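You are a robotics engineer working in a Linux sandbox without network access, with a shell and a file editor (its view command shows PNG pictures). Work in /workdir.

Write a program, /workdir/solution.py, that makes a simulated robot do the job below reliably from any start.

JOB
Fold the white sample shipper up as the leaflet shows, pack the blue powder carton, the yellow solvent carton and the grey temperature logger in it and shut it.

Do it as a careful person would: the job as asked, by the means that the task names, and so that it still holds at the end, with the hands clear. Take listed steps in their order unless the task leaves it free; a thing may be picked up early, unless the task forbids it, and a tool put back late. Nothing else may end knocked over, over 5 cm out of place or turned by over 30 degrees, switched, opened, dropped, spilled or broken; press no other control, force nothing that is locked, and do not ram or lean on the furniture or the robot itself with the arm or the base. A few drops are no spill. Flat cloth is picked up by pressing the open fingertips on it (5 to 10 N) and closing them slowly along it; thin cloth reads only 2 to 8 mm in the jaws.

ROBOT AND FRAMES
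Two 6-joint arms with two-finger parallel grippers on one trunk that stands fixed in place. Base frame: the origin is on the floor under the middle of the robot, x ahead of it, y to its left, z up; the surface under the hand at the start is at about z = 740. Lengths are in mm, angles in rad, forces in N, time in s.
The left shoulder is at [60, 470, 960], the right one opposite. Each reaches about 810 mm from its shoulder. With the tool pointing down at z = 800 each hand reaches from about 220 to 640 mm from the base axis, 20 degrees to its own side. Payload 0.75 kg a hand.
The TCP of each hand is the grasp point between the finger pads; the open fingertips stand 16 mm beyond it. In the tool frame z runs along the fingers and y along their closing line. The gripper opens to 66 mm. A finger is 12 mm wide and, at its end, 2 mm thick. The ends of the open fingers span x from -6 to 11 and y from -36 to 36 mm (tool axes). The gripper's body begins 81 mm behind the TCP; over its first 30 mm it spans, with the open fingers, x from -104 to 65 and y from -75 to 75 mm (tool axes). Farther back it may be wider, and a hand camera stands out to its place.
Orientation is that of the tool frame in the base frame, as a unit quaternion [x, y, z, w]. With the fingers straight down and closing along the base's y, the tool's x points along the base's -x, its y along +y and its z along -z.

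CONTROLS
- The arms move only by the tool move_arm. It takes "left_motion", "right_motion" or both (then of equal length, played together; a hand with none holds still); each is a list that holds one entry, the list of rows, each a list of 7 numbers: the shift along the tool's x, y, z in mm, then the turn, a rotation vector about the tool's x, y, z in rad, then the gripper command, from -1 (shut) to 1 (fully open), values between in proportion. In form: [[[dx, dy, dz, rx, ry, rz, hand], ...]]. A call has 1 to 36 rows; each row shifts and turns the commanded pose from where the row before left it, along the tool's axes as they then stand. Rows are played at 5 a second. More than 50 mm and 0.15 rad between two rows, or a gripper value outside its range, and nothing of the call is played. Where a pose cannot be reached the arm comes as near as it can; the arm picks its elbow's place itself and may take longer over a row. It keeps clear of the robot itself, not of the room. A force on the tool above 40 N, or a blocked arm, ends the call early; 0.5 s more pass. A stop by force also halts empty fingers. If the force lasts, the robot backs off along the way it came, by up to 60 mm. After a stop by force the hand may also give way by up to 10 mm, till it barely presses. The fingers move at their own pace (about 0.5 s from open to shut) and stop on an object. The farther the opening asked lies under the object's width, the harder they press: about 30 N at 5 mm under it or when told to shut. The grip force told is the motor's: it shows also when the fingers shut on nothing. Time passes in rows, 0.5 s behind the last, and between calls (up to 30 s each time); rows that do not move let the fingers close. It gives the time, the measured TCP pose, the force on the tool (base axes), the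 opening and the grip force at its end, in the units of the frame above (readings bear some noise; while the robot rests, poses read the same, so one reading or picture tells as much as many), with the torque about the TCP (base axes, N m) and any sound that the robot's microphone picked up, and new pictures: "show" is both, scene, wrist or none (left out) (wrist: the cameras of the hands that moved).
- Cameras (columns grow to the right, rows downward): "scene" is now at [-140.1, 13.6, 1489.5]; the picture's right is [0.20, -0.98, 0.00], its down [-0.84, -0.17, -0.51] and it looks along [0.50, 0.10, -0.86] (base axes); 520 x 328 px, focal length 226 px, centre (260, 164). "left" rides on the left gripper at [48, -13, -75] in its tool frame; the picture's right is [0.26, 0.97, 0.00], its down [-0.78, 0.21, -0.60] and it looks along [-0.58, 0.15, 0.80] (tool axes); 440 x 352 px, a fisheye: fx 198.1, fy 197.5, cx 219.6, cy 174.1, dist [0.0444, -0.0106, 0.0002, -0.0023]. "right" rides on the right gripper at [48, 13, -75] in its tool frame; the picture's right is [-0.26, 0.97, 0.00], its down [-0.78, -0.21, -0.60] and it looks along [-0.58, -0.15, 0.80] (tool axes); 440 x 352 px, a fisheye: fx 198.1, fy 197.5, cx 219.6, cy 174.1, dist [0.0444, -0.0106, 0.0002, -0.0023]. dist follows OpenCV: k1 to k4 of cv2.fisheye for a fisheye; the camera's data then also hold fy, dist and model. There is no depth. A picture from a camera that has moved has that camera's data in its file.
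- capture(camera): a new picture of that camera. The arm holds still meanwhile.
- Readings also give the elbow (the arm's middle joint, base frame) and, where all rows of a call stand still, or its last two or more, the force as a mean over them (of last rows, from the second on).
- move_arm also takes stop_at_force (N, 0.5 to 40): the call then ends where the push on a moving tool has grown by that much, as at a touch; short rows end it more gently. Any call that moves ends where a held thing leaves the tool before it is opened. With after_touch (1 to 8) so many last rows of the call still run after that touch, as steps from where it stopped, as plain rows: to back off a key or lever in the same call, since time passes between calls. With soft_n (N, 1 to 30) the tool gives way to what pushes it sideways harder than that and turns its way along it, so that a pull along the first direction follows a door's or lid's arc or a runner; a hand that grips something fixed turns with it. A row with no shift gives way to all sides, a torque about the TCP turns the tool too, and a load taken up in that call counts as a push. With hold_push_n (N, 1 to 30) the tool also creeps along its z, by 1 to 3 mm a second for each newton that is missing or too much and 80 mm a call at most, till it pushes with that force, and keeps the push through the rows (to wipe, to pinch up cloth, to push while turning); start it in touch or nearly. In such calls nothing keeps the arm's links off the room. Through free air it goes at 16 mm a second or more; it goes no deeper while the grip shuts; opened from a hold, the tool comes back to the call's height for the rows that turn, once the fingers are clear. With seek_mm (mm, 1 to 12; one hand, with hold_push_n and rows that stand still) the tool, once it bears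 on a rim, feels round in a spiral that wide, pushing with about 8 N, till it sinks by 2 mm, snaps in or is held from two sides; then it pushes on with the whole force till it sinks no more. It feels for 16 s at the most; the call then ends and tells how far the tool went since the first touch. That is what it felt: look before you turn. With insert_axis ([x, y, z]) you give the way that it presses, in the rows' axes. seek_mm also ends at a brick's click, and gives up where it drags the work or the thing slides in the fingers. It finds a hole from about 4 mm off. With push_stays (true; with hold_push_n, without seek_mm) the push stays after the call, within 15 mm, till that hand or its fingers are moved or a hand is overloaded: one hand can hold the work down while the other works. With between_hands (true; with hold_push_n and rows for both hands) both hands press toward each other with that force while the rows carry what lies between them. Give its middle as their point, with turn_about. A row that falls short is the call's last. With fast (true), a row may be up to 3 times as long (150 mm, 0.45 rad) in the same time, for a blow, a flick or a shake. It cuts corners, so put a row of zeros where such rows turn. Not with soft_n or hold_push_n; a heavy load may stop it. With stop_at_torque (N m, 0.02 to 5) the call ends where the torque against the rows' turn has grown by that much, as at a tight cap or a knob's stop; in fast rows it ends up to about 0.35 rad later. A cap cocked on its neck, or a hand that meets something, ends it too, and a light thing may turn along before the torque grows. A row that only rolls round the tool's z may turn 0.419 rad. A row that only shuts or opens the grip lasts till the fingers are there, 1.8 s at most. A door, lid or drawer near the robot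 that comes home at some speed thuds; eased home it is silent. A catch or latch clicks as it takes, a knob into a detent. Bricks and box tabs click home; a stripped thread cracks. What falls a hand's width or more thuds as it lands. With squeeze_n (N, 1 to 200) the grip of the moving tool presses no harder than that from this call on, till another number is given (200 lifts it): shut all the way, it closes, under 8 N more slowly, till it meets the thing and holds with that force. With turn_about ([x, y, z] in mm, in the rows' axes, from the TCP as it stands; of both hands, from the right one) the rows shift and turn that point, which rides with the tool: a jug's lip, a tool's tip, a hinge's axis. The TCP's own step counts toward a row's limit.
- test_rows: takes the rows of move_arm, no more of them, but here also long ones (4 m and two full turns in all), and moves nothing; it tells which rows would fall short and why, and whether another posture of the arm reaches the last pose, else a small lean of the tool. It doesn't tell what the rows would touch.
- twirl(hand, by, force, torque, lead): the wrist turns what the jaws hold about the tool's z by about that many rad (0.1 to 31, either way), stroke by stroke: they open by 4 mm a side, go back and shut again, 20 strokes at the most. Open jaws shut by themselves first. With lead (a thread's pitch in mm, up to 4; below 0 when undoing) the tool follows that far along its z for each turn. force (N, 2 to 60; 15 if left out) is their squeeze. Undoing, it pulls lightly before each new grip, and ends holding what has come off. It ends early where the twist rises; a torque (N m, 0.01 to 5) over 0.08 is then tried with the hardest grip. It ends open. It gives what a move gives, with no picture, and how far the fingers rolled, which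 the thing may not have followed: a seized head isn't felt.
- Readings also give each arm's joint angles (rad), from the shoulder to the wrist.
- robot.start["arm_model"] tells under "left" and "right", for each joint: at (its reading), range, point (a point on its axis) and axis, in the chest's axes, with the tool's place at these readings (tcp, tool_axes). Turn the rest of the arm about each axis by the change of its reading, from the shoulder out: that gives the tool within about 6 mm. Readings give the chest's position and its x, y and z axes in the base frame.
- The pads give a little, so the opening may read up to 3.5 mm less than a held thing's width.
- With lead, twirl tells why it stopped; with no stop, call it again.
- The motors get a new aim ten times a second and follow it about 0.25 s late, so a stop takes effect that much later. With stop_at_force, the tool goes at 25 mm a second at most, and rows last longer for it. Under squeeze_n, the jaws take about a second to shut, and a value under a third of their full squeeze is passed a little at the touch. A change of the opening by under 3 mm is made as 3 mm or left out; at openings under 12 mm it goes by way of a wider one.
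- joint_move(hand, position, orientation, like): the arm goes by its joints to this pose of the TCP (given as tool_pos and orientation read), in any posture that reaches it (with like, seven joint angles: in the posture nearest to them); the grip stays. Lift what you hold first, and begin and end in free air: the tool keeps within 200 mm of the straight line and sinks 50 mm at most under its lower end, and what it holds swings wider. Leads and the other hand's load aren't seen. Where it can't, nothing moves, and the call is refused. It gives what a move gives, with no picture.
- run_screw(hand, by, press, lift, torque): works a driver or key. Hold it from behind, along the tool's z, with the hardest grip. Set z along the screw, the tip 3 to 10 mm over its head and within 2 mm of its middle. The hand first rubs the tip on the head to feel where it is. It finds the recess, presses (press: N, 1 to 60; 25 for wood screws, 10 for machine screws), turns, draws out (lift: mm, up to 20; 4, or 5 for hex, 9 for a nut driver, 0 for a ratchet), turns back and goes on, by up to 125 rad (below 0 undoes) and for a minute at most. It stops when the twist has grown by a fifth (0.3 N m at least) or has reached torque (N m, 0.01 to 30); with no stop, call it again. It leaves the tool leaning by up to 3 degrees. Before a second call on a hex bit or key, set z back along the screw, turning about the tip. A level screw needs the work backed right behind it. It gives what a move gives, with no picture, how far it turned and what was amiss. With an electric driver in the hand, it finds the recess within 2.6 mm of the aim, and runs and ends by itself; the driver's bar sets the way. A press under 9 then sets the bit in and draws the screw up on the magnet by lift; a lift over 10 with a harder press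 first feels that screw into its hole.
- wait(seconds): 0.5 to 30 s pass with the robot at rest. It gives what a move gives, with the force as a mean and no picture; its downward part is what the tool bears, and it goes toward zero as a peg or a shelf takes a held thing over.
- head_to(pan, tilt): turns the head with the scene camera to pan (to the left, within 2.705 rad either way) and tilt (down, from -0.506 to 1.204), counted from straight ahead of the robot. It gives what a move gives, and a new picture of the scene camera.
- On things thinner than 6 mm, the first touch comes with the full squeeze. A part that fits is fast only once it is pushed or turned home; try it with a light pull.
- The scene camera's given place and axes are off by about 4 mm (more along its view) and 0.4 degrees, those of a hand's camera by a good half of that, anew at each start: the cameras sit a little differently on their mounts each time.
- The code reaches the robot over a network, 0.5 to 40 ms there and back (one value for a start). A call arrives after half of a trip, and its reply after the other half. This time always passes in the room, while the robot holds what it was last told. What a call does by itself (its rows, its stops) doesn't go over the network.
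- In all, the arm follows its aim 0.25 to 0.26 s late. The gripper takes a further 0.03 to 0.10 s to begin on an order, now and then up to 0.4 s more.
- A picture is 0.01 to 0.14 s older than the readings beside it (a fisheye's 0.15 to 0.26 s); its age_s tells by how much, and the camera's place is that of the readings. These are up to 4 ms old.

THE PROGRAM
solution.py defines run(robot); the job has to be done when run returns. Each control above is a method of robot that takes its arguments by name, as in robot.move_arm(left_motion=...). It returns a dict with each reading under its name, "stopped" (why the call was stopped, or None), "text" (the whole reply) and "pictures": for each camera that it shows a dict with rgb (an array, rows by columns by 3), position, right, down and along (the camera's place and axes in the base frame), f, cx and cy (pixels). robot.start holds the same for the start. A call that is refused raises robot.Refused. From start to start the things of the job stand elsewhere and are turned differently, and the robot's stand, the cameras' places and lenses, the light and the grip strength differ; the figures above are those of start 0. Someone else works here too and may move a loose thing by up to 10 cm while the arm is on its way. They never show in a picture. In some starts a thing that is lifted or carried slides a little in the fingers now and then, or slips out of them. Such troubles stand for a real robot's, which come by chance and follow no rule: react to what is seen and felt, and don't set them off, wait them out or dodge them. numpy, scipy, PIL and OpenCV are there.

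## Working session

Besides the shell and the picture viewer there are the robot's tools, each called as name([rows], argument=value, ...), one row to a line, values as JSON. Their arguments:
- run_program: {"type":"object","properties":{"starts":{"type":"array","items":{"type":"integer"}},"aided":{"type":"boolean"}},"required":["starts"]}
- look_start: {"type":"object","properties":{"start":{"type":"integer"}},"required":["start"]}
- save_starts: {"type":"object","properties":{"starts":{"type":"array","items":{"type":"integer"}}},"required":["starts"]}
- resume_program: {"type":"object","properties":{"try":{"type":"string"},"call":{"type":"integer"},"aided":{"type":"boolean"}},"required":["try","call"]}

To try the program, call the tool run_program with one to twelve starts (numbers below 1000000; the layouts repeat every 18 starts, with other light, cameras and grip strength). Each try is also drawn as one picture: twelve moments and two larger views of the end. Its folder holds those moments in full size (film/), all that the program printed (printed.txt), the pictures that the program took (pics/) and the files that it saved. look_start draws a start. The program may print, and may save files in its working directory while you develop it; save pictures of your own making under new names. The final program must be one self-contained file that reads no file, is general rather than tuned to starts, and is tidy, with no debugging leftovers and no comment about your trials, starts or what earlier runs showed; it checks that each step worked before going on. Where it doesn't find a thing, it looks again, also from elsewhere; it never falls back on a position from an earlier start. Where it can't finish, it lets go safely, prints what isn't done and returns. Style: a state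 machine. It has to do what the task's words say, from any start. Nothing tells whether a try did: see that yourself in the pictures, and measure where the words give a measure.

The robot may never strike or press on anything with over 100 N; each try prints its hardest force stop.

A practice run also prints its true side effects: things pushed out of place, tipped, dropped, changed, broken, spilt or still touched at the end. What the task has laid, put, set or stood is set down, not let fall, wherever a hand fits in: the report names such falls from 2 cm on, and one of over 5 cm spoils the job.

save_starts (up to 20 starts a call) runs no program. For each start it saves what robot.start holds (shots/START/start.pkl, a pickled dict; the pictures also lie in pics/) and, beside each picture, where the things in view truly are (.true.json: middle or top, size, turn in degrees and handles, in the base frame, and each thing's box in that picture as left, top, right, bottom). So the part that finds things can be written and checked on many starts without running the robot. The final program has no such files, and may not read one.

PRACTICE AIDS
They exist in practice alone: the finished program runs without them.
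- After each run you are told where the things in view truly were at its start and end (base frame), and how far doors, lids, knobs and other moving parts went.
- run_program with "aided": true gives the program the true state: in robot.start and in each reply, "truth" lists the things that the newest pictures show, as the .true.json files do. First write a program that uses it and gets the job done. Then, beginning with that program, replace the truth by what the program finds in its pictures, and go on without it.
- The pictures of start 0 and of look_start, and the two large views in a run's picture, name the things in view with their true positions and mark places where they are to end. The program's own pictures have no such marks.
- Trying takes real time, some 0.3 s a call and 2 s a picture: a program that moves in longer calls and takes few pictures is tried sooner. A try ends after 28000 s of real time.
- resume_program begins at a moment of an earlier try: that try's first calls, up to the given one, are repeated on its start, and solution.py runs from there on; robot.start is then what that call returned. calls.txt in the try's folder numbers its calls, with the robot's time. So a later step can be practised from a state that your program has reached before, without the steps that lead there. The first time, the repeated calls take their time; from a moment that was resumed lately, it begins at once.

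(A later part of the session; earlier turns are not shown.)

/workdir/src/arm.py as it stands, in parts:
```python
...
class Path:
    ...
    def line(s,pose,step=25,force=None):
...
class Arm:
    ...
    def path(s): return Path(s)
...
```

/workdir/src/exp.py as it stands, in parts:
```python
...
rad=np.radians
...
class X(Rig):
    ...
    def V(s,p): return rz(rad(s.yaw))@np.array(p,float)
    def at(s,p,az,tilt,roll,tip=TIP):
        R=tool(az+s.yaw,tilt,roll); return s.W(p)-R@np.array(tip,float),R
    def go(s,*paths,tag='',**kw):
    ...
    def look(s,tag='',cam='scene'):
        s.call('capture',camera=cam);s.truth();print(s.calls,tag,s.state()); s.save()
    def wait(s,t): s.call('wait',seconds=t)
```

```bash
cd /workdir && ls && cat src/kin.py src/arm.py src/exp.py e1.py mk.sh
```

```text
calfit.py
e1.py
e1b.py
e2.py
e3.py
flatfit.py
fric.py
fric2.py
fric3.py
mk.sh
pics
refine.py
runs
shots
solution.py
src
start0
tmp
vis.py
import numpy as np
from scipy.spatial.transform import Rotation as Rot
SIGN={'left':-1.0,'right':1.0}
LO=np.array([-3.054,-1.815,0.035,-3.054,-1.832,-3.054]); HI=np.array([3.054,1.221,3.106,3.054,2.199,3.054])
def rx(a):
    c,s=np.cos(a),np.sin(a); return np.array([[1,0,0],[0,c,-s],[0,s,c]])
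def ry(a):
    c,s=np.cos(a),np.sin(a); return np.array([[c,0,s],[0,1,0],[-s,0,c]])
def rz(a):
    c,s=np.cos(a),np.sin(a); return np.array([[c,-s,0],[s,c,0],[0,0,1]])
def chain(h,q):
    s=SIGN[h]; o=np.array([60,-470*s,960.])
    R1=rz(s*q[0]); R2=R1@ry(q[1]); e=o+R2@[60,0,300]
    R3=R2@ry(q[2]); w=e+R3[:,2]*300
    R4=R3@rz(s*q[3]); R5=R4@ry(q[4]); R6=R5@rz(s*q[5])
    p=w+R6[:,2]*199.7
    axes=np.array([[0,0,s],R1[:,1],R1[:,1],s*R3[:,2],R4[:,1],s*R5[:,2]])
    return p,R6,axes,np.array([o,o,e,w,w,w])
def fk(h,q): return chain(h,q)[:2]
def jac(h,q):
    p,R,a,o=chain(h,q); return np.vstack([np.cross(a,p-o).T,a.T])
def ik(h,p,R):
    s=SIGN[h]; w=p-R[:,2]*199.7-[60,-470*s,960.]
    a1=np.arctan2(w[1],w[0]); r=np.hypot(w[0],w[1]); d=np.hypot(r,w[2]); L=np.hypot(60,300); off=np.arctan2(60,300)
    c=(d*d-L*L-9e4)/(600*L)
    if abs(c)>1: return None
    b=np.arccos(c)
    q2=np.arctan2(r,w[2])-np.arctan2(300*np.sin(b),L+300*c)-off; q3=b+off
    M=(rz(a1)@ry(q2+q3)).T@R
    return np.array([s*a1,q2,q3,s*np.arctan2(M[1,2],M[0,2]),np.arccos(np.clip(M[2,2],-1,1)),s*np.arctan2(M[2,1],-M[2,0])])
def joints(r,h): return np.delete(np.array(r[h+'_joint angles'],float),2)
STIFF=np.array([43,265,227,10.4,37,10.4])
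SAG=np.radians([0,.19,.12,1.0,.4,0]); DRY=np.radians([.13,.38,.36,.1,.2,.1]); GEAR=np.radians([0,.105,0,0,0,0])
TIP=np.array([5,0,16.])
def weight(h,q):
    p,R,a,o=chain(h,q); pts=[(1,(o[1]+o[2])/2,.8),(2,(o[2]+o[3])/2,.7),(5,o[3]+R[:,2]*70,.9)]
    return np.array([sum(m*np.cross(c-o[j],[0,0,-9.81])@a[j] for k,c,m in pts if k>=j) for j in range(6)])/1000
class Unreachable(Exception): pass
class Path:
    def __init__(s,arm):
        s.arm=arm; s.q=arm.q; s.width=arm.width; s.force=arm.force; s.steps=[]
    @property
    def pose(s): return fk(s.arm.side,s.q)
    def add(s,q): s.q=q; s.steps.append((q,s.width,s.force)); return s
    def line(s,pose,step=25,force=None):
        p0,R0=s.pose; p,R=pose; rv=Rot.from_matrix(R0.T@R).as_rotvec(); f0=s.force
        f1=f0 if force is None else np.array(force,float)
        n=int(max(1,np.ceil(np.linalg.norm(p-p0)/step),np.ceil(np.linalg.norm(rv)/min(.11,step/100))))
        for k in np.arange(1,n+1)/n:
            s.force=f0+(f1-f0)*k
            q=s.arm.solve((p0+(p-p0)*k,R0@Rot.from_rotvec(rv*k).as_matrix()))
            if abs(q-s.q).max()>1: raise Unreachable('wrist flip')
            s.add(q)
        return s
    def by(s,d,step=25,force=None):
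        p,R=s.pose; return s.line((p+d,R),step,force)
    def swing(s,pose):
        q0,q1=s.q,s.arm.solve(pose); ps=[fk(s.arm.side,q0+(q1-q0)*k/12) for k in range(13)]
        n=int(np.ceil(12*max(max(np.linalg.norm(a[0]-b[0])/35,Rot.from_matrix(a[1].T@b[1]).magnitude()/.13) for a,b in zip(ps,ps[1:]))+1e-6))
        for k in range(1,n+1): s.add(q0+(q1-q0)*k/n)
        return s
    def grip(s,w,n=0): s.width=w; return s.pause(n)
    def press(s,force,n=3):
        f0=s.force
        for k in range(1,n+1): s.force=f0+(np.array(force,float)-f0)*k/n; s.add(s.q)
        return s
    def pause(s,n):
        for _ in range(n): s.add(s.q)
        return s
class Arm:
    def __init__(s,side):
        s.side=side; s.offset=np.zeros(6); s.width=66.; s.force=np.zeros(3); s.slip=np.zeros(6); s.trim=np.zeros(6); s.q=None; s.cmd=None
    def solve(s,pose):
        q=ik(s.side,*pose)
        if q is None or (q-s.offset<LO+.03).any() or (q-s.offset>HI-.03).any(): raise Unreachable(f'{s.side} {pose[0]} {q}')
        return q
    def path(s): return Path(s)
    def read(s,reply): return np.array(reply[s.side+'_tool_pos'],float),Rot.from_quat(reply[s.side+'_orientation']).as_matrix()
    def joints(s,reply): return ik(s.side,*s.read(reply))+s.offset
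    def aim(s,q,force):
        s.slip=np.clip(s.slip+(q-s.q)/np.radians(.1),-1,1); s.q=q; s.force=force
        p,R,a,o=chain(s.side,q); push=np.cross(a,p+R@TIP-o)@force/1000; g=weight(s.side,q)
        return fk(s.side,q-s.offset+s.trim-SAG*g+push/STIFF+s.slip*(DRY+GEAR*abs(g-push)))
    def row(s,target,width):
        (p0,R0),(p,R)=s.cmd,target; s.cmd=target; s.width=width
        return [float(v) for v in (*(R0.T@(p-p0)),*Rot.from_matrix(R0.T@R).as_rotvec(),width/33-1)]
class Stopped(Exception): pass
class Rig:
    def __init__(s,robot):
        s.robot=robot; s.last=robot.start; s.arms={h:Arm(h) for h in SIGN}; s.calls=0
    def call(s,name,**kw):
        s.calls+=1; r=getattr(s.robot,name)(**kw); s.last={**s.last,**r}; return r
    def sync(s,h,pose):
        a=s.arms[h]; s.call('joint_move',hand=h,position=[float(v) for v in pose[0]],orientation=[float(v) for v in Rot.from_matrix(pose[1]).as_quat()])
        a.cmd=pose; a.q=a.joints(s.last); a.force=np.zeros(3); a.slip=np.zeros(6)
    def pose(s,h): return fk(h,s.arms[h].joints(s.last))
    def play(s,*paths,show=None,**kw):
        n=max(len(p.steps) for p in paths); aims=[]
        for p in paths:
            p.pause(n-len(p.steps)); aims.append([(p.arm.aim(q,f),w) for q,w,f in p.steps])
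        rows=[[] for _ in paths]
        for k in range(n):
            starts=[p.arm.cmd for p in paths]
            moves=[(a[k][0][0]-c[0],Rot.from_matrix(c[1].T@a[k][0][1]).as_rotvec()) for a,c in zip(aims,starts)]
            m=int(max(max(np.linalg.norm(d)/49,np.linalg.norm(r)/.148) for d,r in moves))+1
            for i in range(1,m+1):
                for p,a,c,(d,r),out in zip(paths,aims,starts,moves,rows):
                    out.append(p.arm.row((c[0]+d*i/m,c[1]@Rot.from_rotvec(r*i/m).as_matrix()),a[k][1]))
        n=len(rows[0])
        for i in range(0,n,36):
            args=dict(kw,**{p.arm.side+'_motion':[r[i:i+36]] for p,r in zip(paths,rows)})
            if show and i+36>=n: args['show']=show
            r=s.call('move_arm',**args)
            if r['stopped'] or 'out of reach' in r['text']: raise Stopped(r['text'])
        return r
import pickle,sys,time
np.set_printoptions(precision=1, suppress=True, linewidth=200)
rad=np.radians
CAL={'left':rad([-0.76,0.25,-0.29,1.33,1.15,1.29]),'right':rad([-0.48,0.01,-0.54,-0.03,2.16,0.66])}
def tool(az,tilt,roll): return rz(rad(az))@ry(np.pi-rad(tilt))@rz(rad(roll))
SHORT={'left side':'LS','right side':'RS','left front ear':'LFE','right front ear':'RFE','left back ear':'LBE','right back ear':'RBE','front wall':'FW','wall top':'WT','inner wall':'IW','back wall':'BW','lid':'LID','lid flap':'FL','left lid wing':'LW','right lid wing':'RW'}
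class X(Rig):
    def __init__(s,robot,state=None):
        Rig.__init__(s,robot); s.ang={}; s.log=[]; s.t0=time.time()
        if state:
            st=pickle.load(open('/workdir/runs/'+state,'rb')); s.calls=st['calls']; s.ang=st['ang']; s.o=st['o']; s.yaw=st['yaw']; s.z=st['z']
            for h in SIGN: s.arms[h].__dict__.update(st['arms'][h])
        s.truth(); s.L,s.R=s.arms['left'],s.arms['right']
        if not state:
            for h in SIGN:
                s.arms[h].offset=CAL[h]; s.sync(h,(np.array([350,-250*SIGN[h],950.]),ry(np.pi)))
    def save(s): pickle.dump(dict(calls=s.calls,ang=s.ang,o=s.o,yaw=s.yaw,z=s.z,arms={h:a.__dict__ for h,a in s.arms.items()},last={k:v for k,v in s.last.items() if k!='pictures'}),open(f's{s.calls}.pkl','wb'))
    def truth(s):
        for t in s.last.get('truth',[]):
            n=t['name'][21:]
            if t['name']=='white sample shipper': s.o=np.array([*t['centre'][:2],740.]);s.yaw=t['yaw'];s.z=(t['centre'][2],t['tilt'])
            elif n in SHORT: s.ang[SHORT[n]]=round(t['now'])
    def W(s,p): return s.o+rz(rad(s.yaw))@np.array(p,float)
    def V(s,p): return rz(rad(s.yaw))@np.array(p,float)
    def at(s,p,az,tilt,roll,tip=TIP):
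        R=tool(az+s.yaw,tilt,roll); return s.W(p)-R@np.array(tip,float),R
    def go(s,*paths,tag='',**kw):
        r=s.play(*paths,**kw)
        if kw.get('show'): s.truth()
        msg=''
        for p in paths:
            h=p.arm.side;B=rz(rad(s.yaw)).T; a,b=s.pose(h),p.pose
            msg+=f" {h[0]} err{B@(a[0]+a[1]@TIP-b[0]-b[1]@TIP)} F{(B@s.last[h+'_contact_force']).round()} w{s.last[h+'_width']}"
        snd=[l[:200] for l in r['text'].split('\n') if not l.startswith(('time_s','left_','right_','chest','head pan','truth')) and 'joints allow' not in l]
        print(s.calls,tag,msg,*snd,s.state() if kw.get('show') else ''); s.save()
    def state(s): return f"| {s.o[:2]} {s.yaw} {'' if s.z[0]<743 and not s.z[1] else s.z} "+' '.join(f'{k}={v}' for k,v in s.ang.items() if v)
    def look(s,tag='',cam='scene'):
        s.call('capture',camera=cam);s.truth();print(s.calls,tag,s.state()); s.save()
    def wait(s,t): s.call('wait',seconds=t)
def run(robot):
    x=X(robot);L,R=x.L,x.R
    x.call('head_to',pan=0.1,tilt=.95)
    for i in range(2):
        D=lambda z:x.at([-109,81,z],0,0,0)
        x.go(L.path().grip(40).swing(D(40)).line(D(3),10).press([0,0,-15]),show='scene')
        o0,y0=x.o.copy(),x.yaw; p=L.path()
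        for k in np.linspace(0,1,21)[1:]:
            x.o=o0+k*(np.array([400,70,740])-o0);x.yaw=y0+k*(-90-y0);p.line(D(3))
        x.go(p,show='scene')
        x.go(L.path().by([0,0,50],force=[0,0,0]),show='scene')
    P=lambda a,z,t=35:x.at([a,0,z],0,t,-90,(5,11,16))
    H=lambda z:x.at([30,0,z],130,25,0,(10,0,16))
    x.go(L.path().grip(20).swing(P(-140,60)).line(P(-140,20)),R.path().grip(0).swing(H(60)).line(H(20)))
    x.go(R.path().line(H(3),8).press([0,0,-10]),show='scene')
    x.go(L.path().line(P(-138,0),8).press([0,0,-2]))
    x.go(L.path().line(P(-130,0),3).press(x.V([4,0,0])),show='both')
    for a in (10,20,30,45,60,75,90):
        x.go(L.path().line(P(-86.5-43.5*np.cos(rad(a)),43.5*np.sin(rad(a))),3,force=x.V([4*np.cos(rad(a)),0,-4*np.sin(rad(a))])*(a<40)),tag=a,show='both')
    x.go(L.path().line(P(-130,60)),show='scene')
    x.wait(5);x.look()
    x.wait(20);x.look()
    print(time.time()-x.t0)
#!/bin/bash
cat "$@" > /workdir/solution.py
```

```bash
cd /workdir && cat flatfit.py vis.py && ls runs runs/013_start2 && cat runs/013_start2/calls.txt | cut -c1-200
```

```text
import sys;sys.path.insert(0,'src')
from kin import *
from vis import *
from scipy.ndimage import map_coordinates
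HALF=[(0,-149.9),(31,-149.9),(32,-152.9),(63,-152.9),(64,-149.9),(81.4,-149.9),(84.5,-102),(88.3,-102),(90,-102),(90,-111),(118.5,-111),(128.1,-91.7),(128.1,-55.6),(130,-55.6),(130,55.7),(128.1,55.7),(128.1,85.4),(118.2,105.6),(90,105.6),(87,102.2),(83,102.2),(83,108.2),(91.4,110.7),(98.1,116.1),(106.6,126.7),(117.5,146.5),(117.5,189.7),(83,203.2),(83,210.1),(77.7,210.1),(65.9,244.9),(0,244.9)]
def outline(half): return np.array(half+[(-x,y) for x,y in half[-2:0:-1]],float)
def samples(poly,step=5):
    P=[];N=[];I=[]
    for i,(a,b) in enumerate(zip(poly,np.roll(poly,-1,0))):
        L=np.linalg.norm(b-a)
        if L<7: continue
        n=max(1,int((L-4)/step)); t=(2+(np.arange(n)+.5)/n*(L-4))/L
        d=(b-a)/L
        P+=list(a+t[:,None]*(b-a));N+=[(d[1],-d[0])]*n;I+=[i]*n
    return np.array(P),np.array(N),np.array(I)
def campose(c): return np.array(c['position'],float),Rot.from_matrix(np.stack([c['right'],c['down'],c['along']],1)).as_matrix()
def setpose(c,p,R):
    c=dict(c);c['position']=p;c['right'],c['down'],c['along']=R.T;return c
def measure(c,P,N,rng):
    img=c['rgb'].astype(np.float32)
    uv=project(c,P); T=np.cross([0,0,1.],N); t=project(c,P+T*.5)-uv; t/=np.linalg.norm(t,axis=1)[:,None]
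    n=np.stack([t[:,1],-t[:,0]],1); n*=np.sign(((project(c,P+N*.5)-uv)*n).sum(1))[:,None]
    s=np.arange(-rng-3,rng+3.01,.5); g=uv[:,None]+s[None,:,None]*n[:,None]
    pr=cv2.remap(img,g[...,0].astype(np.float32),g[...,1].astype(np.float32),cv2.INTER_LINEAR)
    r=pr[...,0]; teal=(pr[...,1]+pr[...,2])/2-r; 
    gr=r[:,4:-8]-r[:,8:-4]
    ok=(teal[:,12:]>0.18*pr[:,12:,1])&(pr[:,12:,1]>45)&(r[:,:-12]>120)&(teal[:,:-12]<.2*r[:,:-12])
    sc=gr*ok; k=sc.argmax(1); ii=np.arange(len(k)); good=(sc[ii,k]>25)&(k>0)&(k<sc.shape[1]-1)
    k=np.clip(k,1,sc.shape[1]-2); a,b,cc=gr[ii,k-1],gr[ii,k],gr[ii,k+1]
    off=s[6:-6][k]+.5*np.clip(.5*(a-cc)/(a-2*b+cc-1e-6),-1,1)
    return uv+off[:,None]*n,n,good
def fitcam(c,o,yaw,half=HALF):
    P2,N2,I=samples(outline(half)); Rb=rz(yaw)
    N=np.c_[N2,0*N2[:,0]]@Rb.T
    p,R=campose(c)
    for rng in (25,16,10,5,3,2,2):
        c=setpose(c,p,R)
        P=np.c_[P2,0*P2[:,0]]@Rb.T+[o[0],o[1],740]
        P[:,2]+=np.where(((p-P)*N).sum(1)>0,0,2.9)
        m,n,good=measure(c,P,N,rng)
        if good.sum()<20: return None
        for it in range(4):
            f=lambda x:((project(setpose(c,p+x[:3],Rot.from_rotvec(x[3:]/200).as_matrix()@R),P[good])-m[good])*n[good]).sum(1)
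            r=f(np.zeros(6));J=np.stack([(f(e*.01)-r)/.01 for e in np.eye(6)],1)
            w=1/(1+(r/(rng*.25))**2)
            x=-np.linalg.solve(J.T@(J*w[:,None])+np.eye(6)*1e-3,J.T@(r*w))
            p=p+x[:3];R=Rot.from_rotvec(x[3:]/200).as_matrix()@R
    c=setpose(c,p,R)
    return c,np.sqrt(np.average(r*r,weights=w)),good.sum(),np.linalg.inv(J.T@(J*w[:,None]))
if __name__=='__main__':
    import pickle
    np.set_printoptions(precision=1,suppress=True,linewidth=200)
    st,LOG=pickle.load(open('runs/003_start2/log.pkl','rb'))
    o=np.array([431,125,742.7]);yaw=np.radians(-23);Rb=rz(yaw)
    acc=0;wt=0
    for h,_,_,r in LOG:
        if h not in r.get('pictures',{}): continue
        c=r['pictures'][h]; res=fitcam(c,o,yaw)
        if res is None: print(h,'fail');continue
        c2,rms,n,C=res; p0,R0=campose(c);p1,R1=campose(c2); D=R1@R0.T
        tcp=np.array(r[h+'_tool_pos']); true=p1+D@(tcp-p0)
        print(h[0],tcp,'dTCP',true-tcp,'drot',np.degrees(Rot.from_matrix(D).as_rotvec()),round(rms,2),n,np.sqrt(np.diag(C))[:3]*.3)
        if rms<.6:
            im=plane(c2,o+Rb@[0,47,0],-Rb[:,1],-Rb[:,0],420,280,4).astype(float)
            w=cv2.erode((im.max(2)>95).astype(np.uint8),np.ones((15,15)))*1.0
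            a,b=np.meshgrid(np.arange(1680)/4-210,np.arange(1120)/4-140)
            d=np.linalg.norm(o+Rb@[0,47,0]-a[...,None]*Rb[:,1]-b[...,None]*Rb[:,0]-p1,axis=2)
            w*=((p1[2]-742)/d**3*1e4)**3
            acc=acc+im*w[...,None];wt=wt+w
    im=(acc/(wt[...,None]+1e-12)).astype(np.uint8); cv2.imwrite('tmp/mosaic.png',im[:,:,::-1])
    for x,y in outline(HALF): cv2.circle(im,(int((210-(y-47))*4),int((140-x)*4)),2,(255,0,0),-1)
    cv2.imwrite('tmp/a.png',im[:,:,::-1])
import cv2,json,numpy as np
def load(path):
    c=json.load(open(path+'.json')); c={k:(np.array(v,float) if isinstance(v,list) else v) for k,v in c.items()}
    c['rgb']=cv2.imread(path+'.png')[:,:,::-1].copy(); return c
def project(c,P):
    d=np.asarray(P,float)-c['position']; x=d@c['right'];y=d@c['down'];z=d@c['along']
    if c.get('model')=='fisheye':
        r=np.hypot(x,y)+1e-9; th=np.arctan2(r,z);k=c['dist'];t2=th*th
        td=th*(1+t2*(k[0]+t2*(k[1]+t2*(k[2]+t2*k[3]))))
        return np.stack([c['cx']+c['f']*td*x/r,c['cy']+c['fy']*td*y/r],-1)
    return np.stack([c['cx']+c['f']*x/z,c['cy']+c['f']*y/z],-1)
def plane(c,o,u,v,w,h,s):
    a,b=np.meshgrid((np.arange(int(w*s))+.5)/s-w/2,(np.arange(int(h*s))+.5)/s-h/2)
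    uv=project(c,np.array(o)+a[...,None]*np.array(u)+b[...,None]*np.array(v)).astype(np.float32)
    return cv2.remap(c['rgb'],uv[...,0],uv[...,1],cv2.INTER_CUBIC)
def rays(c,uv):
    uv=np.asarray(uv,float); a=(uv[...,0]-c['cx'])/c['f']; b=(uv[...,1]-c['cy'])/c.get('fy',c['f'])
    if c.get('model')=='fisheye':
        td=np.hypot(a,b)+1e-9; th=td.copy();k=c['dist']
        for _ in range(8):
            t2=th*th; th=td/(1+t2*(k[0]+t2*(k[1]+t2*(k[2]+t2*k[3]))))
        a,b,z=a/td*np.sin(th),b/td*np.sin(th),np.cos(th)
    else: z=np.ones_like(a)
    d=a[...,None]*c['right']+b[...,None]*c['down']+z[...,None]*c['along']
    return d/np.linalg.norm(d,axis=-1,keepdims=True)
runs:
002_start0
003_start2
004_start2
005_start2
006_start2
007_start2
008_start2
009_start2
010_start13
010_start2
011_start13
012_start2
013_start2

runs/013_start2:
calls.txt
film
film.png
pics
printed.txt
s10.pkl
s11.pkl
s12.pkl
s13.pkl
s14.pkl
s15.pkl
s16.pkl
s17.pkl
s18.pkl
s19.pkl
s20.pkl
s21.pkl
s23.pkl
s25.pkl
s4.pkl
s5.pkl
s6.pkl
s7.pkl
s8.pkl
s9.pkl
solution.py
1 1.4 s joint_move
2 2.6 s joint_move
3 4.0 s head_to
4 6.9 s move_arm
5 11.5 s move_arm
6 12.5 s move_arm
7 14.6 s move_arm
8 19.2 s move_arm
9 20.2 s move_arm
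10 24.2 s move_arm
11 25.9 s move_arm
12 27.7 s move_arm
13 29.4 s move_arm
14 30.6 s move_arm
15 31.7 s move_arm
16 32.9 s move_arm
17 34.2 s move_arm
18 35.6 s move_arm
19 37.0 s move_arm
20 38.3 s move_arm
21 39.3 s move_arm
22 44.8 s wait
23 44.9 s capture
24 65.4 s wait
25 65.4 s capture
```

View /workdir/runs/013_start2/film.png

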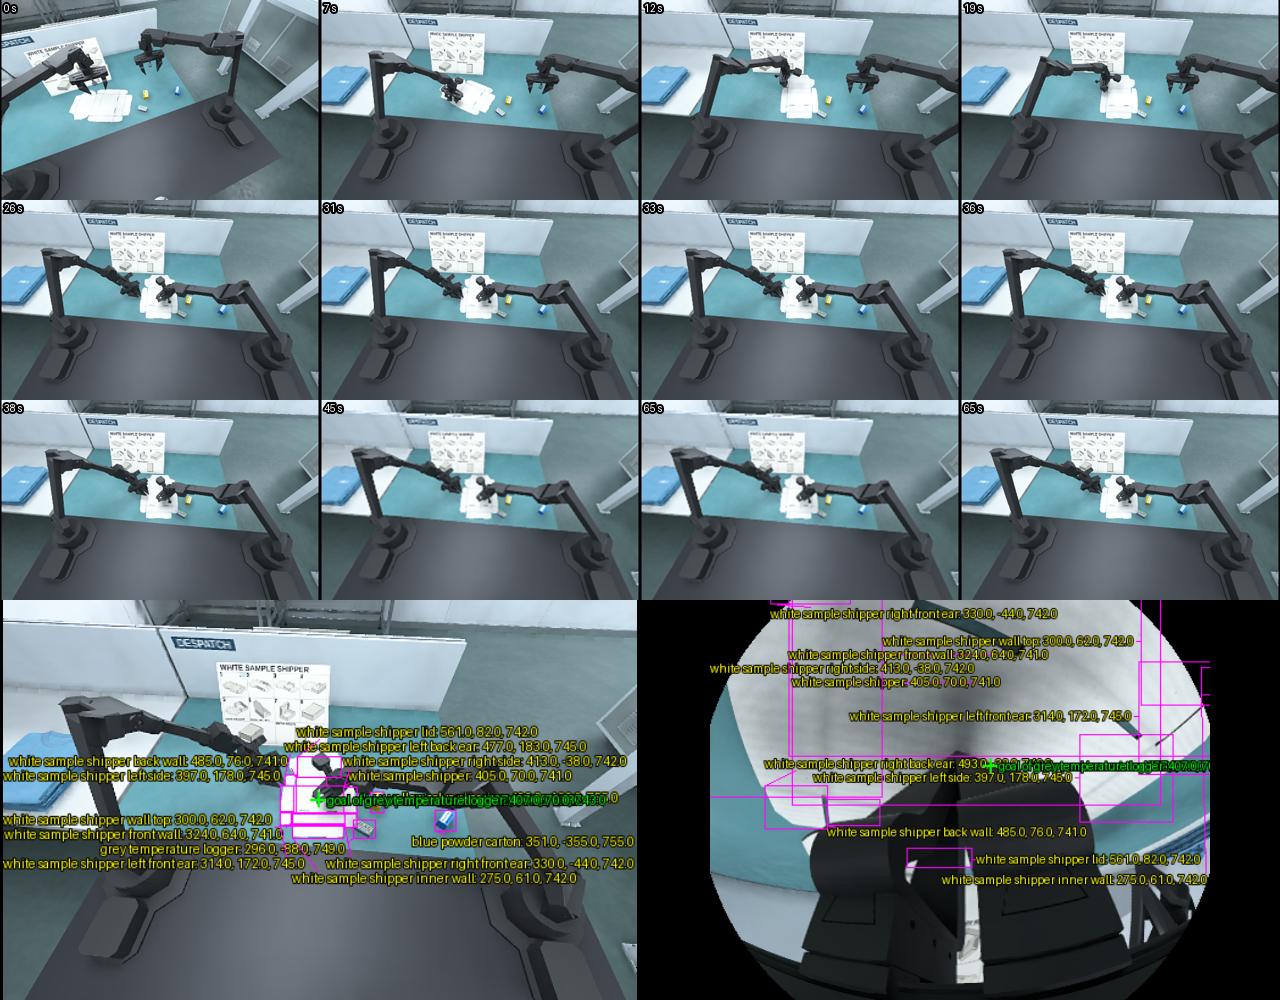

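```bash
cd /workdir && cat runs/013_start2/printed.txt; ls runs/013_start2/pics runs/013_start2/film; cat shots/2/pics/000_scene.true.json | head -c 5000
```

```text
4   l err[-1.4 -0.6 -1.4] F[ 8. -2. 13.] w40.0 | [431. 125.] -23.0  
5   l err[-8.   0.1 -1.6] F[-12. -10.  12.] w39.6 | [408.  70.] -85.0  
6   l err[-1.6  0.5  0.2] F[-1. -1. -6.] w40.0 | [407.  69.] -85.0  
7   l err[ 0.   0.8 -1.9] F[ 7.  9. 15.] w40.0 | [407.  69.] -85.0  
8   l err[-6.7 -1.8 -1.3] F[-12. -11.  12.] w40.0 | [405.  71.] -86.0  
9   l err[-1.   0.2  3.8] F[ 1.  1. -6.] w40.0 | [404.  71.] -86.0  
10   l err[-0.5  0.5  1.6] F[-0. -1.  4.] w20.0 r err[ 2.4 -2.8 -7.2] F[ 9. -6.  4.] w0.0 
11   r err[ 0.2 -1.3  0.4] F[ 6. -3.  9.] w0.0 | [405.  72.] -86.0  
12   l err[-1.   0.1 -0.6] F[-5. -8.  9.] w19.6 
13   l err[ 1.8 -0.7 -0.2] F[-16.  -7.   7.] w21.1 | [405.  71.] -86.0  
14 10  l err[ 1.8 -0.5 -2.5] F[-10.   5.  -8.] w21.5 | [405.  70.] -86.0  LS=4
15 20  l err[-0.2 -0.2 -3.9] F[-12.   2.  -8.] w21.5 | [405.  70.] -86.0  LS=12
16 30  l err[-0.6 -0.6 -3.3] F[-10.   1.  -7.] w21.1 | [405.  70.] -86.0  LS=23
17 45  l err[-0.2 -1.1 -0.2] F[-1. -1. -8.] w20.0 | [405.  70.] -86.0  LS=8
18 60  l err[-0.3 -1.1 -0.7] F[-0. -1. -6.] w20.0 | [405.  70.] -86.0  LS=8
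19 75  l err[ 0.7 -1.1  0.2] F[-1.  1. -6.] w20.0 | [405.  70.] -86.0  LS=8
20 90  l err[-0.5  0.1 -1. ] F[-6. -8.  4.] w20.0 | [405.  70.] -86.0  LS=8
21   l err[ 1.   1.6 -0.7] F[ 5.  8. -6.] w20.0 | [405.  70.] -86.0  LS=8
23  | [405.  70.] -86.0  LS=8
25  | [405.  70.] -86.0  LS=8
56.87986159324646
runs/013_start2/film:
00_0s.png
01_7s.png
02_12s.png
03_19s.png
04_26s.png
05_31s.png
06_33s.png
07_36s.png
08_38s.png
09_45s.png
10_65s.png
11_65s.png

runs/013_start2/pics:
000_left.json
000_left.png
000_right.json
000_right.png
000_scene.json
000_scene.png
003_scene.json
003_scene.png
004_scene.json
004_scene.png
005_scene.json
005_scene.png
006_scene.json
006_scene.png
007_scene.json
007_scene.png
008_scene.json
008_scene.png
009_scene.json
009_scene.png
011_scene.json
011_scene.png
013_left.json
013_left.png
013_scene.json
013_scene.png
014_left.json
014_left.png
014_scene.json
014_scene.png
015_left.json
015_left.png
015_scene.json
015_scene.png
016_left.json
016_left.png
016_scene.json
016_scene.png
017_left.json
017_left.png
017_scene.json
017_scene.png
018_left.json
018_left.png
018_scene.json
018_scene.png
019_left.json
019_left.png
019_scene.json
019_scene.png
020_left.json
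020_left.png
020_scene.json
020_scene.png
021_scene.json
021_scene.png
024_scene.json
024_scene.png
027_scene.json
027_scene.png
{"time_s": 0.0, "things": [{"name": "white sample shipper", "centre": [431.0, 125.0, 741.0], "size": [173.0, 118.0, 3.0], "yaw": -23.0, "tilt": 0, "foot_top_z": [740.0, 743.0], "box": [156, 154, 194, 190]}, {"name": "blue powder carton", "centre": [351.0, -355.0, 755.0], "size": [58.0, 32.0, 31.0], "yaw": -36.0, "tilt": 0, "foot_top_z": [740.0, 771.0], "box": [284, 141, 294, 157]}, {"name": "white sample shipper inside", "top": [432.0, 127.0, 743.0], "size": [146.0, 81.0], "yaw": -23.0}, {"name": "yellow solvent carton", "centre": [403.0, -133.0, 755.0], "size": [58.0, 32.0, 31.0], "yaw": 165.0, "tilt": 0, "foot_top_z": [740.0, 771.0], "box": [232, 148, 241, 164]}, {"name": "grey temperature logger", "centre": [309.0, -78.0, 749.0], "size": [62.0, 34.0, 18.0], "yaw": -129.0, "tilt": 0, "foot_top_z": [740.0, 758.0], "box": [223, 172, 240, 184]}, {"name": "white sample shipper left front ear", "centre": [300.0, 91.0, 741.0], "handles": [[300.0, 68.0, 741.0]], "moves": "turns", "axis": [-0.92, 0.39, 0.0], "pivot": [309.0, 116.0, 741.0], "now": -0.0, "shut_open": [90.0, 0.0], "box": [183, 191, 199, 200]}, {"name": "white sample shipper left side", "centre": [332.0, 167.0, 741.0], "moves": "turns", "axis": [0.39, 0.92, 0.0], "pivot": [352.0, 159.0, 741.0], "now": 0.0, "shut_open": [90.0, 0.0], "box": [153, 190, 185, 200]}, {"name": "white sample shipper front wall", "centre": [400.0, 51.0, 741.0], "moves": "turns", "axis": [-0.92, 0.39, 0.0], "pivot": [408.0, 71.0, 741.0], "now": -0.0, "shut_open": [90.0, 0.0], "box": [186, 154, 204, 191]}, {"name": "white sample shipper wall top", "centre": [390.0, 28.0, 741.0], "moves": "turns", "axis": [-0.92, 0.39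, 0.0], "pivot": [392.0, 31.0, 741.0], "now": -0.0, "shut_open": [90.0, 0.0], "box": [197, 155, 205, 190]}, {"name": "white sample shipper inner wall", "centre": [381.0, 5.0, 741.0], "handles": [[376.0, -7.0, 741.0]], "moves": "turns", "axis": [-0.92, 0.39, 0.0], "pivot": [389.0, 25.0, 741.0], "now": 0.0, "shut_open": [90.0, 0.0], "box": [198, 155, 215, 190]}, {"name": "white sample shipper left back ear", "centre": [363.0, 241.0, 741.0], "handles": [[378.0, 254.0, 741.0]], "moves": "turns", "axis": [0.92, -0.39, 0.0], "pivot": [353.0, 219.0, 741.0], "now": 0.0, "shut_open": [90.0, 0.0], "box": [141, 190, 156, 200]}, {"name": "white sample shipper back wall", "centre": [463.0, 200.0, 741.0], "moves": "turns", "axis": [0.92, -0.39, 0.0], "pivot": [454.0, 180.0, 741.0], "now": -0.0, "shut_open": [90.0, 0.0], "box": [144, 154, 167, 190]}, {"name": "white sample shipper right front ear", "centre": [499.0, 7.0, 741.0], "handles": [[487.0, -11.0, 741.0]], "moves": "turns", "axis": [-0.92, 0.39, 0.0], "pivot": [510.0, 32.0, 741.0], "now": -0.0, "shut_open": [90.0, 0.0], "box": [193, 147, 207, 154]}, {"name": "white sample shipper right side", "centre": [531.0, 83.0, 741.0], "moves": "turns", "axis": [-0.39, -0.92, 0.0], "pivot": [511.0, 92.0, 741.0], "now": 0.0, "shut_open": [90.0, 0.0], "box": [168, 147, 195, 155]}, {"name": "white sample shipper left lid wing", "centre": [403.0, 310.0, 741.0], "handles": [[397.0, 323.0, 741.0]], "moves": "turns", "axis": [0.39, 0.92, 0.0], "pivot": [417.0, 301.0, 741.0], "now": 0.0, "shut_open": [90.0, 0.0], "box": [119, 188, 143, 197]}, {"name": "white sample shipper lid", "centre": [492.0, 269.0, 741.0], "moves": "turns", "axis": [0.92, -0.39, 0.0], "pivot": [471.0, 219.0, 741.0], "now": -0.0, "shut_open": [90.0, 0.0], "box": [118, 154, 156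, 189]}]}
```

```bash
cd /workdir && cat > e2.py <<'EOF'
def run(robot):
    x=X(robot,'013_start2/s16.pkl');L,R=x.L,x.R
    P=lambda a,z,t=35:x.at([a,0,z],0,t,-90,(5,11,16))
    A=lambda a,r,t=35:P(-86.5-r*np.cos(rad(a)),r*np.sin(rad(a)),t)
    x.go(L.path().line(A(35,38),3,force=x.V([3,0,-1])),show='scene')
    x.go(L.path().line(A(45,33),3,force=[0,0,0]),show='scene')
    for top,t in ((60,35),(90,20),(110,10),(130,0)):
        p=L.path()
        for a in np.arange(50,top+1,10): p.line(A(a,33,35+(t-35)*(a-50)/(top-50)),6)
        x.go(p,tag=top,show='scene')
        x.go(L.path().line(A(45,33),6),show='scene')
        x.go(L.path().line(A(20,33),6),show='scene')
        x.wait(3);x.look()
        x.go(L.path().line(A(45,33),6))
EOF
./mk.sh src/kin.py src/arm.py src/exp.py e2.py
```

```text
(no output)
```

resume_program(try="013_start2", call=16, aided=true)

```text
start 2: the program crashed; ended at 69 s after 21 calls; force stops 1, the hardest at 40 N; side effects: shipper is still touched; picture: runs/014_start2/film.png
truly, at the start (base frame, mm): white sample shipper middle [431.0, 125.0, 741.0], turned -23.0 degrees; blue powder carton middle [351.0, -355.0, 755.0], turned -36.0 degrees; white sample shipper inside top [432.0, 127.0, 743.0], turned -23.0 degrees; yellow solvent carton middle [403.0, -133.0, 755.0], turned 165.0 degrees; grey temperature logger middle [309.0, -78.0, 749.0], turned -129.0 degrees; white sample shipper left front ear middle [300.0, 91.0, 741.0], turned to -0.0 degrees (shut 90.0, open 0.0); white sample shipper left side middle [332.0, 167.0, 741.0], turned to 0.0 degrees (shut 90.0, open 0.0); white sample shipper front wall middle [400.0, 51.0, 741.0], turned to -0.0 degrees (shut 90.0, open 0.0); white sample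 shipper wall top middle [390.0, 28.0, 741.0], turned to -0.0 degrees (shut 90.0, open 0.0); white sample shipper inner wall middle [381.0, 5.0, 741.0], turned to 0.0 degrees (shut 90.0, open 0.0); white sample shipper left back ear middle [363.0, 241.0, 741.0], turned to 0.0 degrees (shut 90.0, open 0.0); white sample shipper back wall middle [463.0, 200.0, 741.0], turned to -0.0 degrees (shut 90.0, open 0.0); white sample shipper right front ear middle [499.0, 7.0, 741.0], turned to -0.0 degrees (shut 90.0, open 0.0); white sample shipper right side middle [531.0, 83.0, 741.0], turned to 0.0 degrees (shut 90.0, open 0.0); white sample shipper left lid wing middle [403.0, 310.0, 741.0], turned to 0.0 degrees (shut 90.0, open 0.0); white sample shipper lid middle [492.0, 269.0, 741.0], turned to -0.0 degrees (shut 90.0, open 0.0)
truly, at the end (base frame, mm): white sample shipper middle [418.0, 61.0, 741.0], turned -93.0 degrees; blue powder carton middle [351.0, -355.0, 755.0], turned -36.0 degrees; white sample shipper inside top [420.0, 61.0, 743.0], turned -93.0 degrees; yellow solvent carton middle [403.0, -133.0, 755.0], turned 165.0 degrees; grey temperature logger middle [296.0, -89.0, 749.0], turned -120.0 degrees; white sample shipper left side middle [425.0, 167.0, 751.0], turned to 25.0 degrees (shut 90.0, open 0.0); white sample shipper left back ear middle [504.0, 162.0, 751.0], turned to 0.2 degrees (shut 90.0, open 0.0); white sample shipper right side middle [412.0, -47.0, 742.0], turned to 0.1 degrees (shut 90.0, open 0.0); white sample shipper back wall middle [499.0, 56.0, 742.0], turned to 0.1 degrees (shut 90.0, open 0.0); white sample shipper front wall middle [337.0, 66.0, 741.0], turned to 0.0 degrees (shut 90.0, open 0.0); white sample shipper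 wall top middle [313.0, 67.0, 742.0], turned to -0.0 degrees (shut 90.0, open 0.0); white sample shipper right back ear middle [491.0, -51.0, 742.0], turned to 0.1 degrees (shut 90.0, open 0.0); white sample shipper left front ear middle [342.0, 172.0, 751.0], turned to 0.0 degrees (shut 90.0, open 0.0); white sample shipper right front ear middle [329.0, -42.0, 742.0], turned to 0.1 degrees (shut 90.0, open 0.0); white sample shipper inner wall middle [288.0, 69.0, 742.0], turned to -0.0 degrees (shut 90.0, open 0.0); white sample shipper left lid wing middle [583.0, 149.0, 742.0], turned to 0.0 degrees (shut 90.0, open 0.0)
truly, parts that move: white sample shipper left front ear turns from 90 (shut) to 0 (open) degrees: -0 at the start, -0 to -0 on the way, 0 at the end; white sample shipper left side turns from 90 (shut) to 0 (open) degrees: 0 at the start, 0 to 87.3 on the way, 25 at the end; white sample shipper front wall turns from 90 (shut) to 0 (open) degrees: -0 at the start, -0 to -0 on the way, 0 at the end; white sample shipper wall top turns from 90 (shut) to 0 (open) degrees: -0 at the start, -0 to -0 on the way, -0 at the end; white sample shipper inner wall turns from 90 (shut) to 0 (open) degrees: 0 at the start, 0 to 0 on the way, -0 at the end; white sample shipper left back ear turns from 90 (shut) to 0 (open) degrees: 0 at the start, -0.2 to 0.2 on the way, 0.2 at the end; white sample shipper back wall turns from 90 (shut) to 0 (open) degrees: -0 at the start, -0 to 0.2 on the way, 0.1 at the end; white sample shipper right front ear turns from 90 (shut) to 0 (open) degrees: -0 at the start, -0 to 0.1 on the way, 0.1 at the end
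 | [414.  63.] -90.0  LS=35
21   l err[-9.8  1.2 -4.3] F[-15. -14.   8.] w21.5 | [415.  62.] -90.0  LS=8
23  | [415.  62.] -91.0  LS=8
24   l err[-11.3   4.2  -0.3] F[-16.  -8.   1.] w21.1 
25 90  l err[ 0.9  4.5 10.2] F[ -9. -10.  13.] w20.0 | [417.  61.] -92.0  LS=87
26   l err[-2.3  2.8  9.8] F[-14.  -7.  21.] w20.4 | [418.  60.] -93.0  LS=50
27   l err[-10.8   0.7  -3.2] F[-14. -13.   8.] w21.1 | [418.  60.] -93.0  LS=9
29  | [418.  60.] -93.0  LS=13
30   l err[ 0.2  0.2 -1.1] F[-0. -3. -7.] w20.0 
31 110  l err[-14.5  10.8   2.1] F[-22. -11.   7.] w20.0 | [417.  62.] -93.0  LS=25
32   l err[0.1 0.3 0.7] F[1. 2. 2.] w20.0 | [417.  62.] -93.0  LS=25
33   l err[ 1.6 -0.1  1.1] F[1. 3. 4.] w20.0 | [416.  62.] -93.0  LS=18
35  | [416.  63.] -93.0  LS=16
36   l err[ 0.2 -0.8 -0. ] F[-2. -1. -7.] w20.0 
Traceback (most recent call last):
  File "solution.py", line 164, in run
    x.go(p,tag=top,show='scene')
    ~~~~^^^^^^^^^^^^^^^^^^^^^^^^
  File "solution.py", line 143, in go
    r=s.play(*paths,**kw)
  File "solution.py", line 114, in play
    if r['stopped'] or 'out of reach' in r['text']: raise Stopped(r['text'])
                                                    ^^^^^^^^^^^^^^^^^^^^^^^^
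<run_path>.Stopped: time_s: 68.8
left_tool_pos: [446.2, 138.1, 790.9]
left_orientation: [0.019, 1.0, -0.014, 0.016]
left_contact_force: [6.2, -4.3, -1.4]
left_wrist_torque: [0.15, 0.12, 0.01]
left_width: 20.0
left_finger_force: 0.1
left_joint angles: [0.71, 0.726, 0.0, 1.386, 0.0, 0.99, 0.67]
left_elbow: [245.0, 311.1, 1144.9]
right_tool_pos: [415.1, 37.6, 762.0]
right_orientation: [-0.277, 0.936, 0.112, 0.188]
right_contact_force: [-0.9, -0.9, 4.2]
right_wrist_torque: [0.04, 0.19, -0.16]
right_width: 0.0
right_finger_force: 25.8
right_joint angles: [0.983, 0.925, 0.0, 1.171, -0.117, 0.613, 0.487]
right_elbow: [213.1, -241.0, 1092.9]
left joints allow a turn about the tool's z of: [3.665, -2.269]
chest position: [-0.1, 0.0, 960.0]
chest axes: [[1.0, -0.0001, 0.0001], [0.0001, 1.0, 0.0], [-0.0001, 0.0, 1.0]]
head pan, tilt: [0.099, 0.948]
stops so far: 1, the hardest at 40 N
stopped in row 17 (left hand): the force on the tool passed its limit at 40 N (the readings are from after the stop) (hand on the other arm); the commanded pose is now the measured one
```

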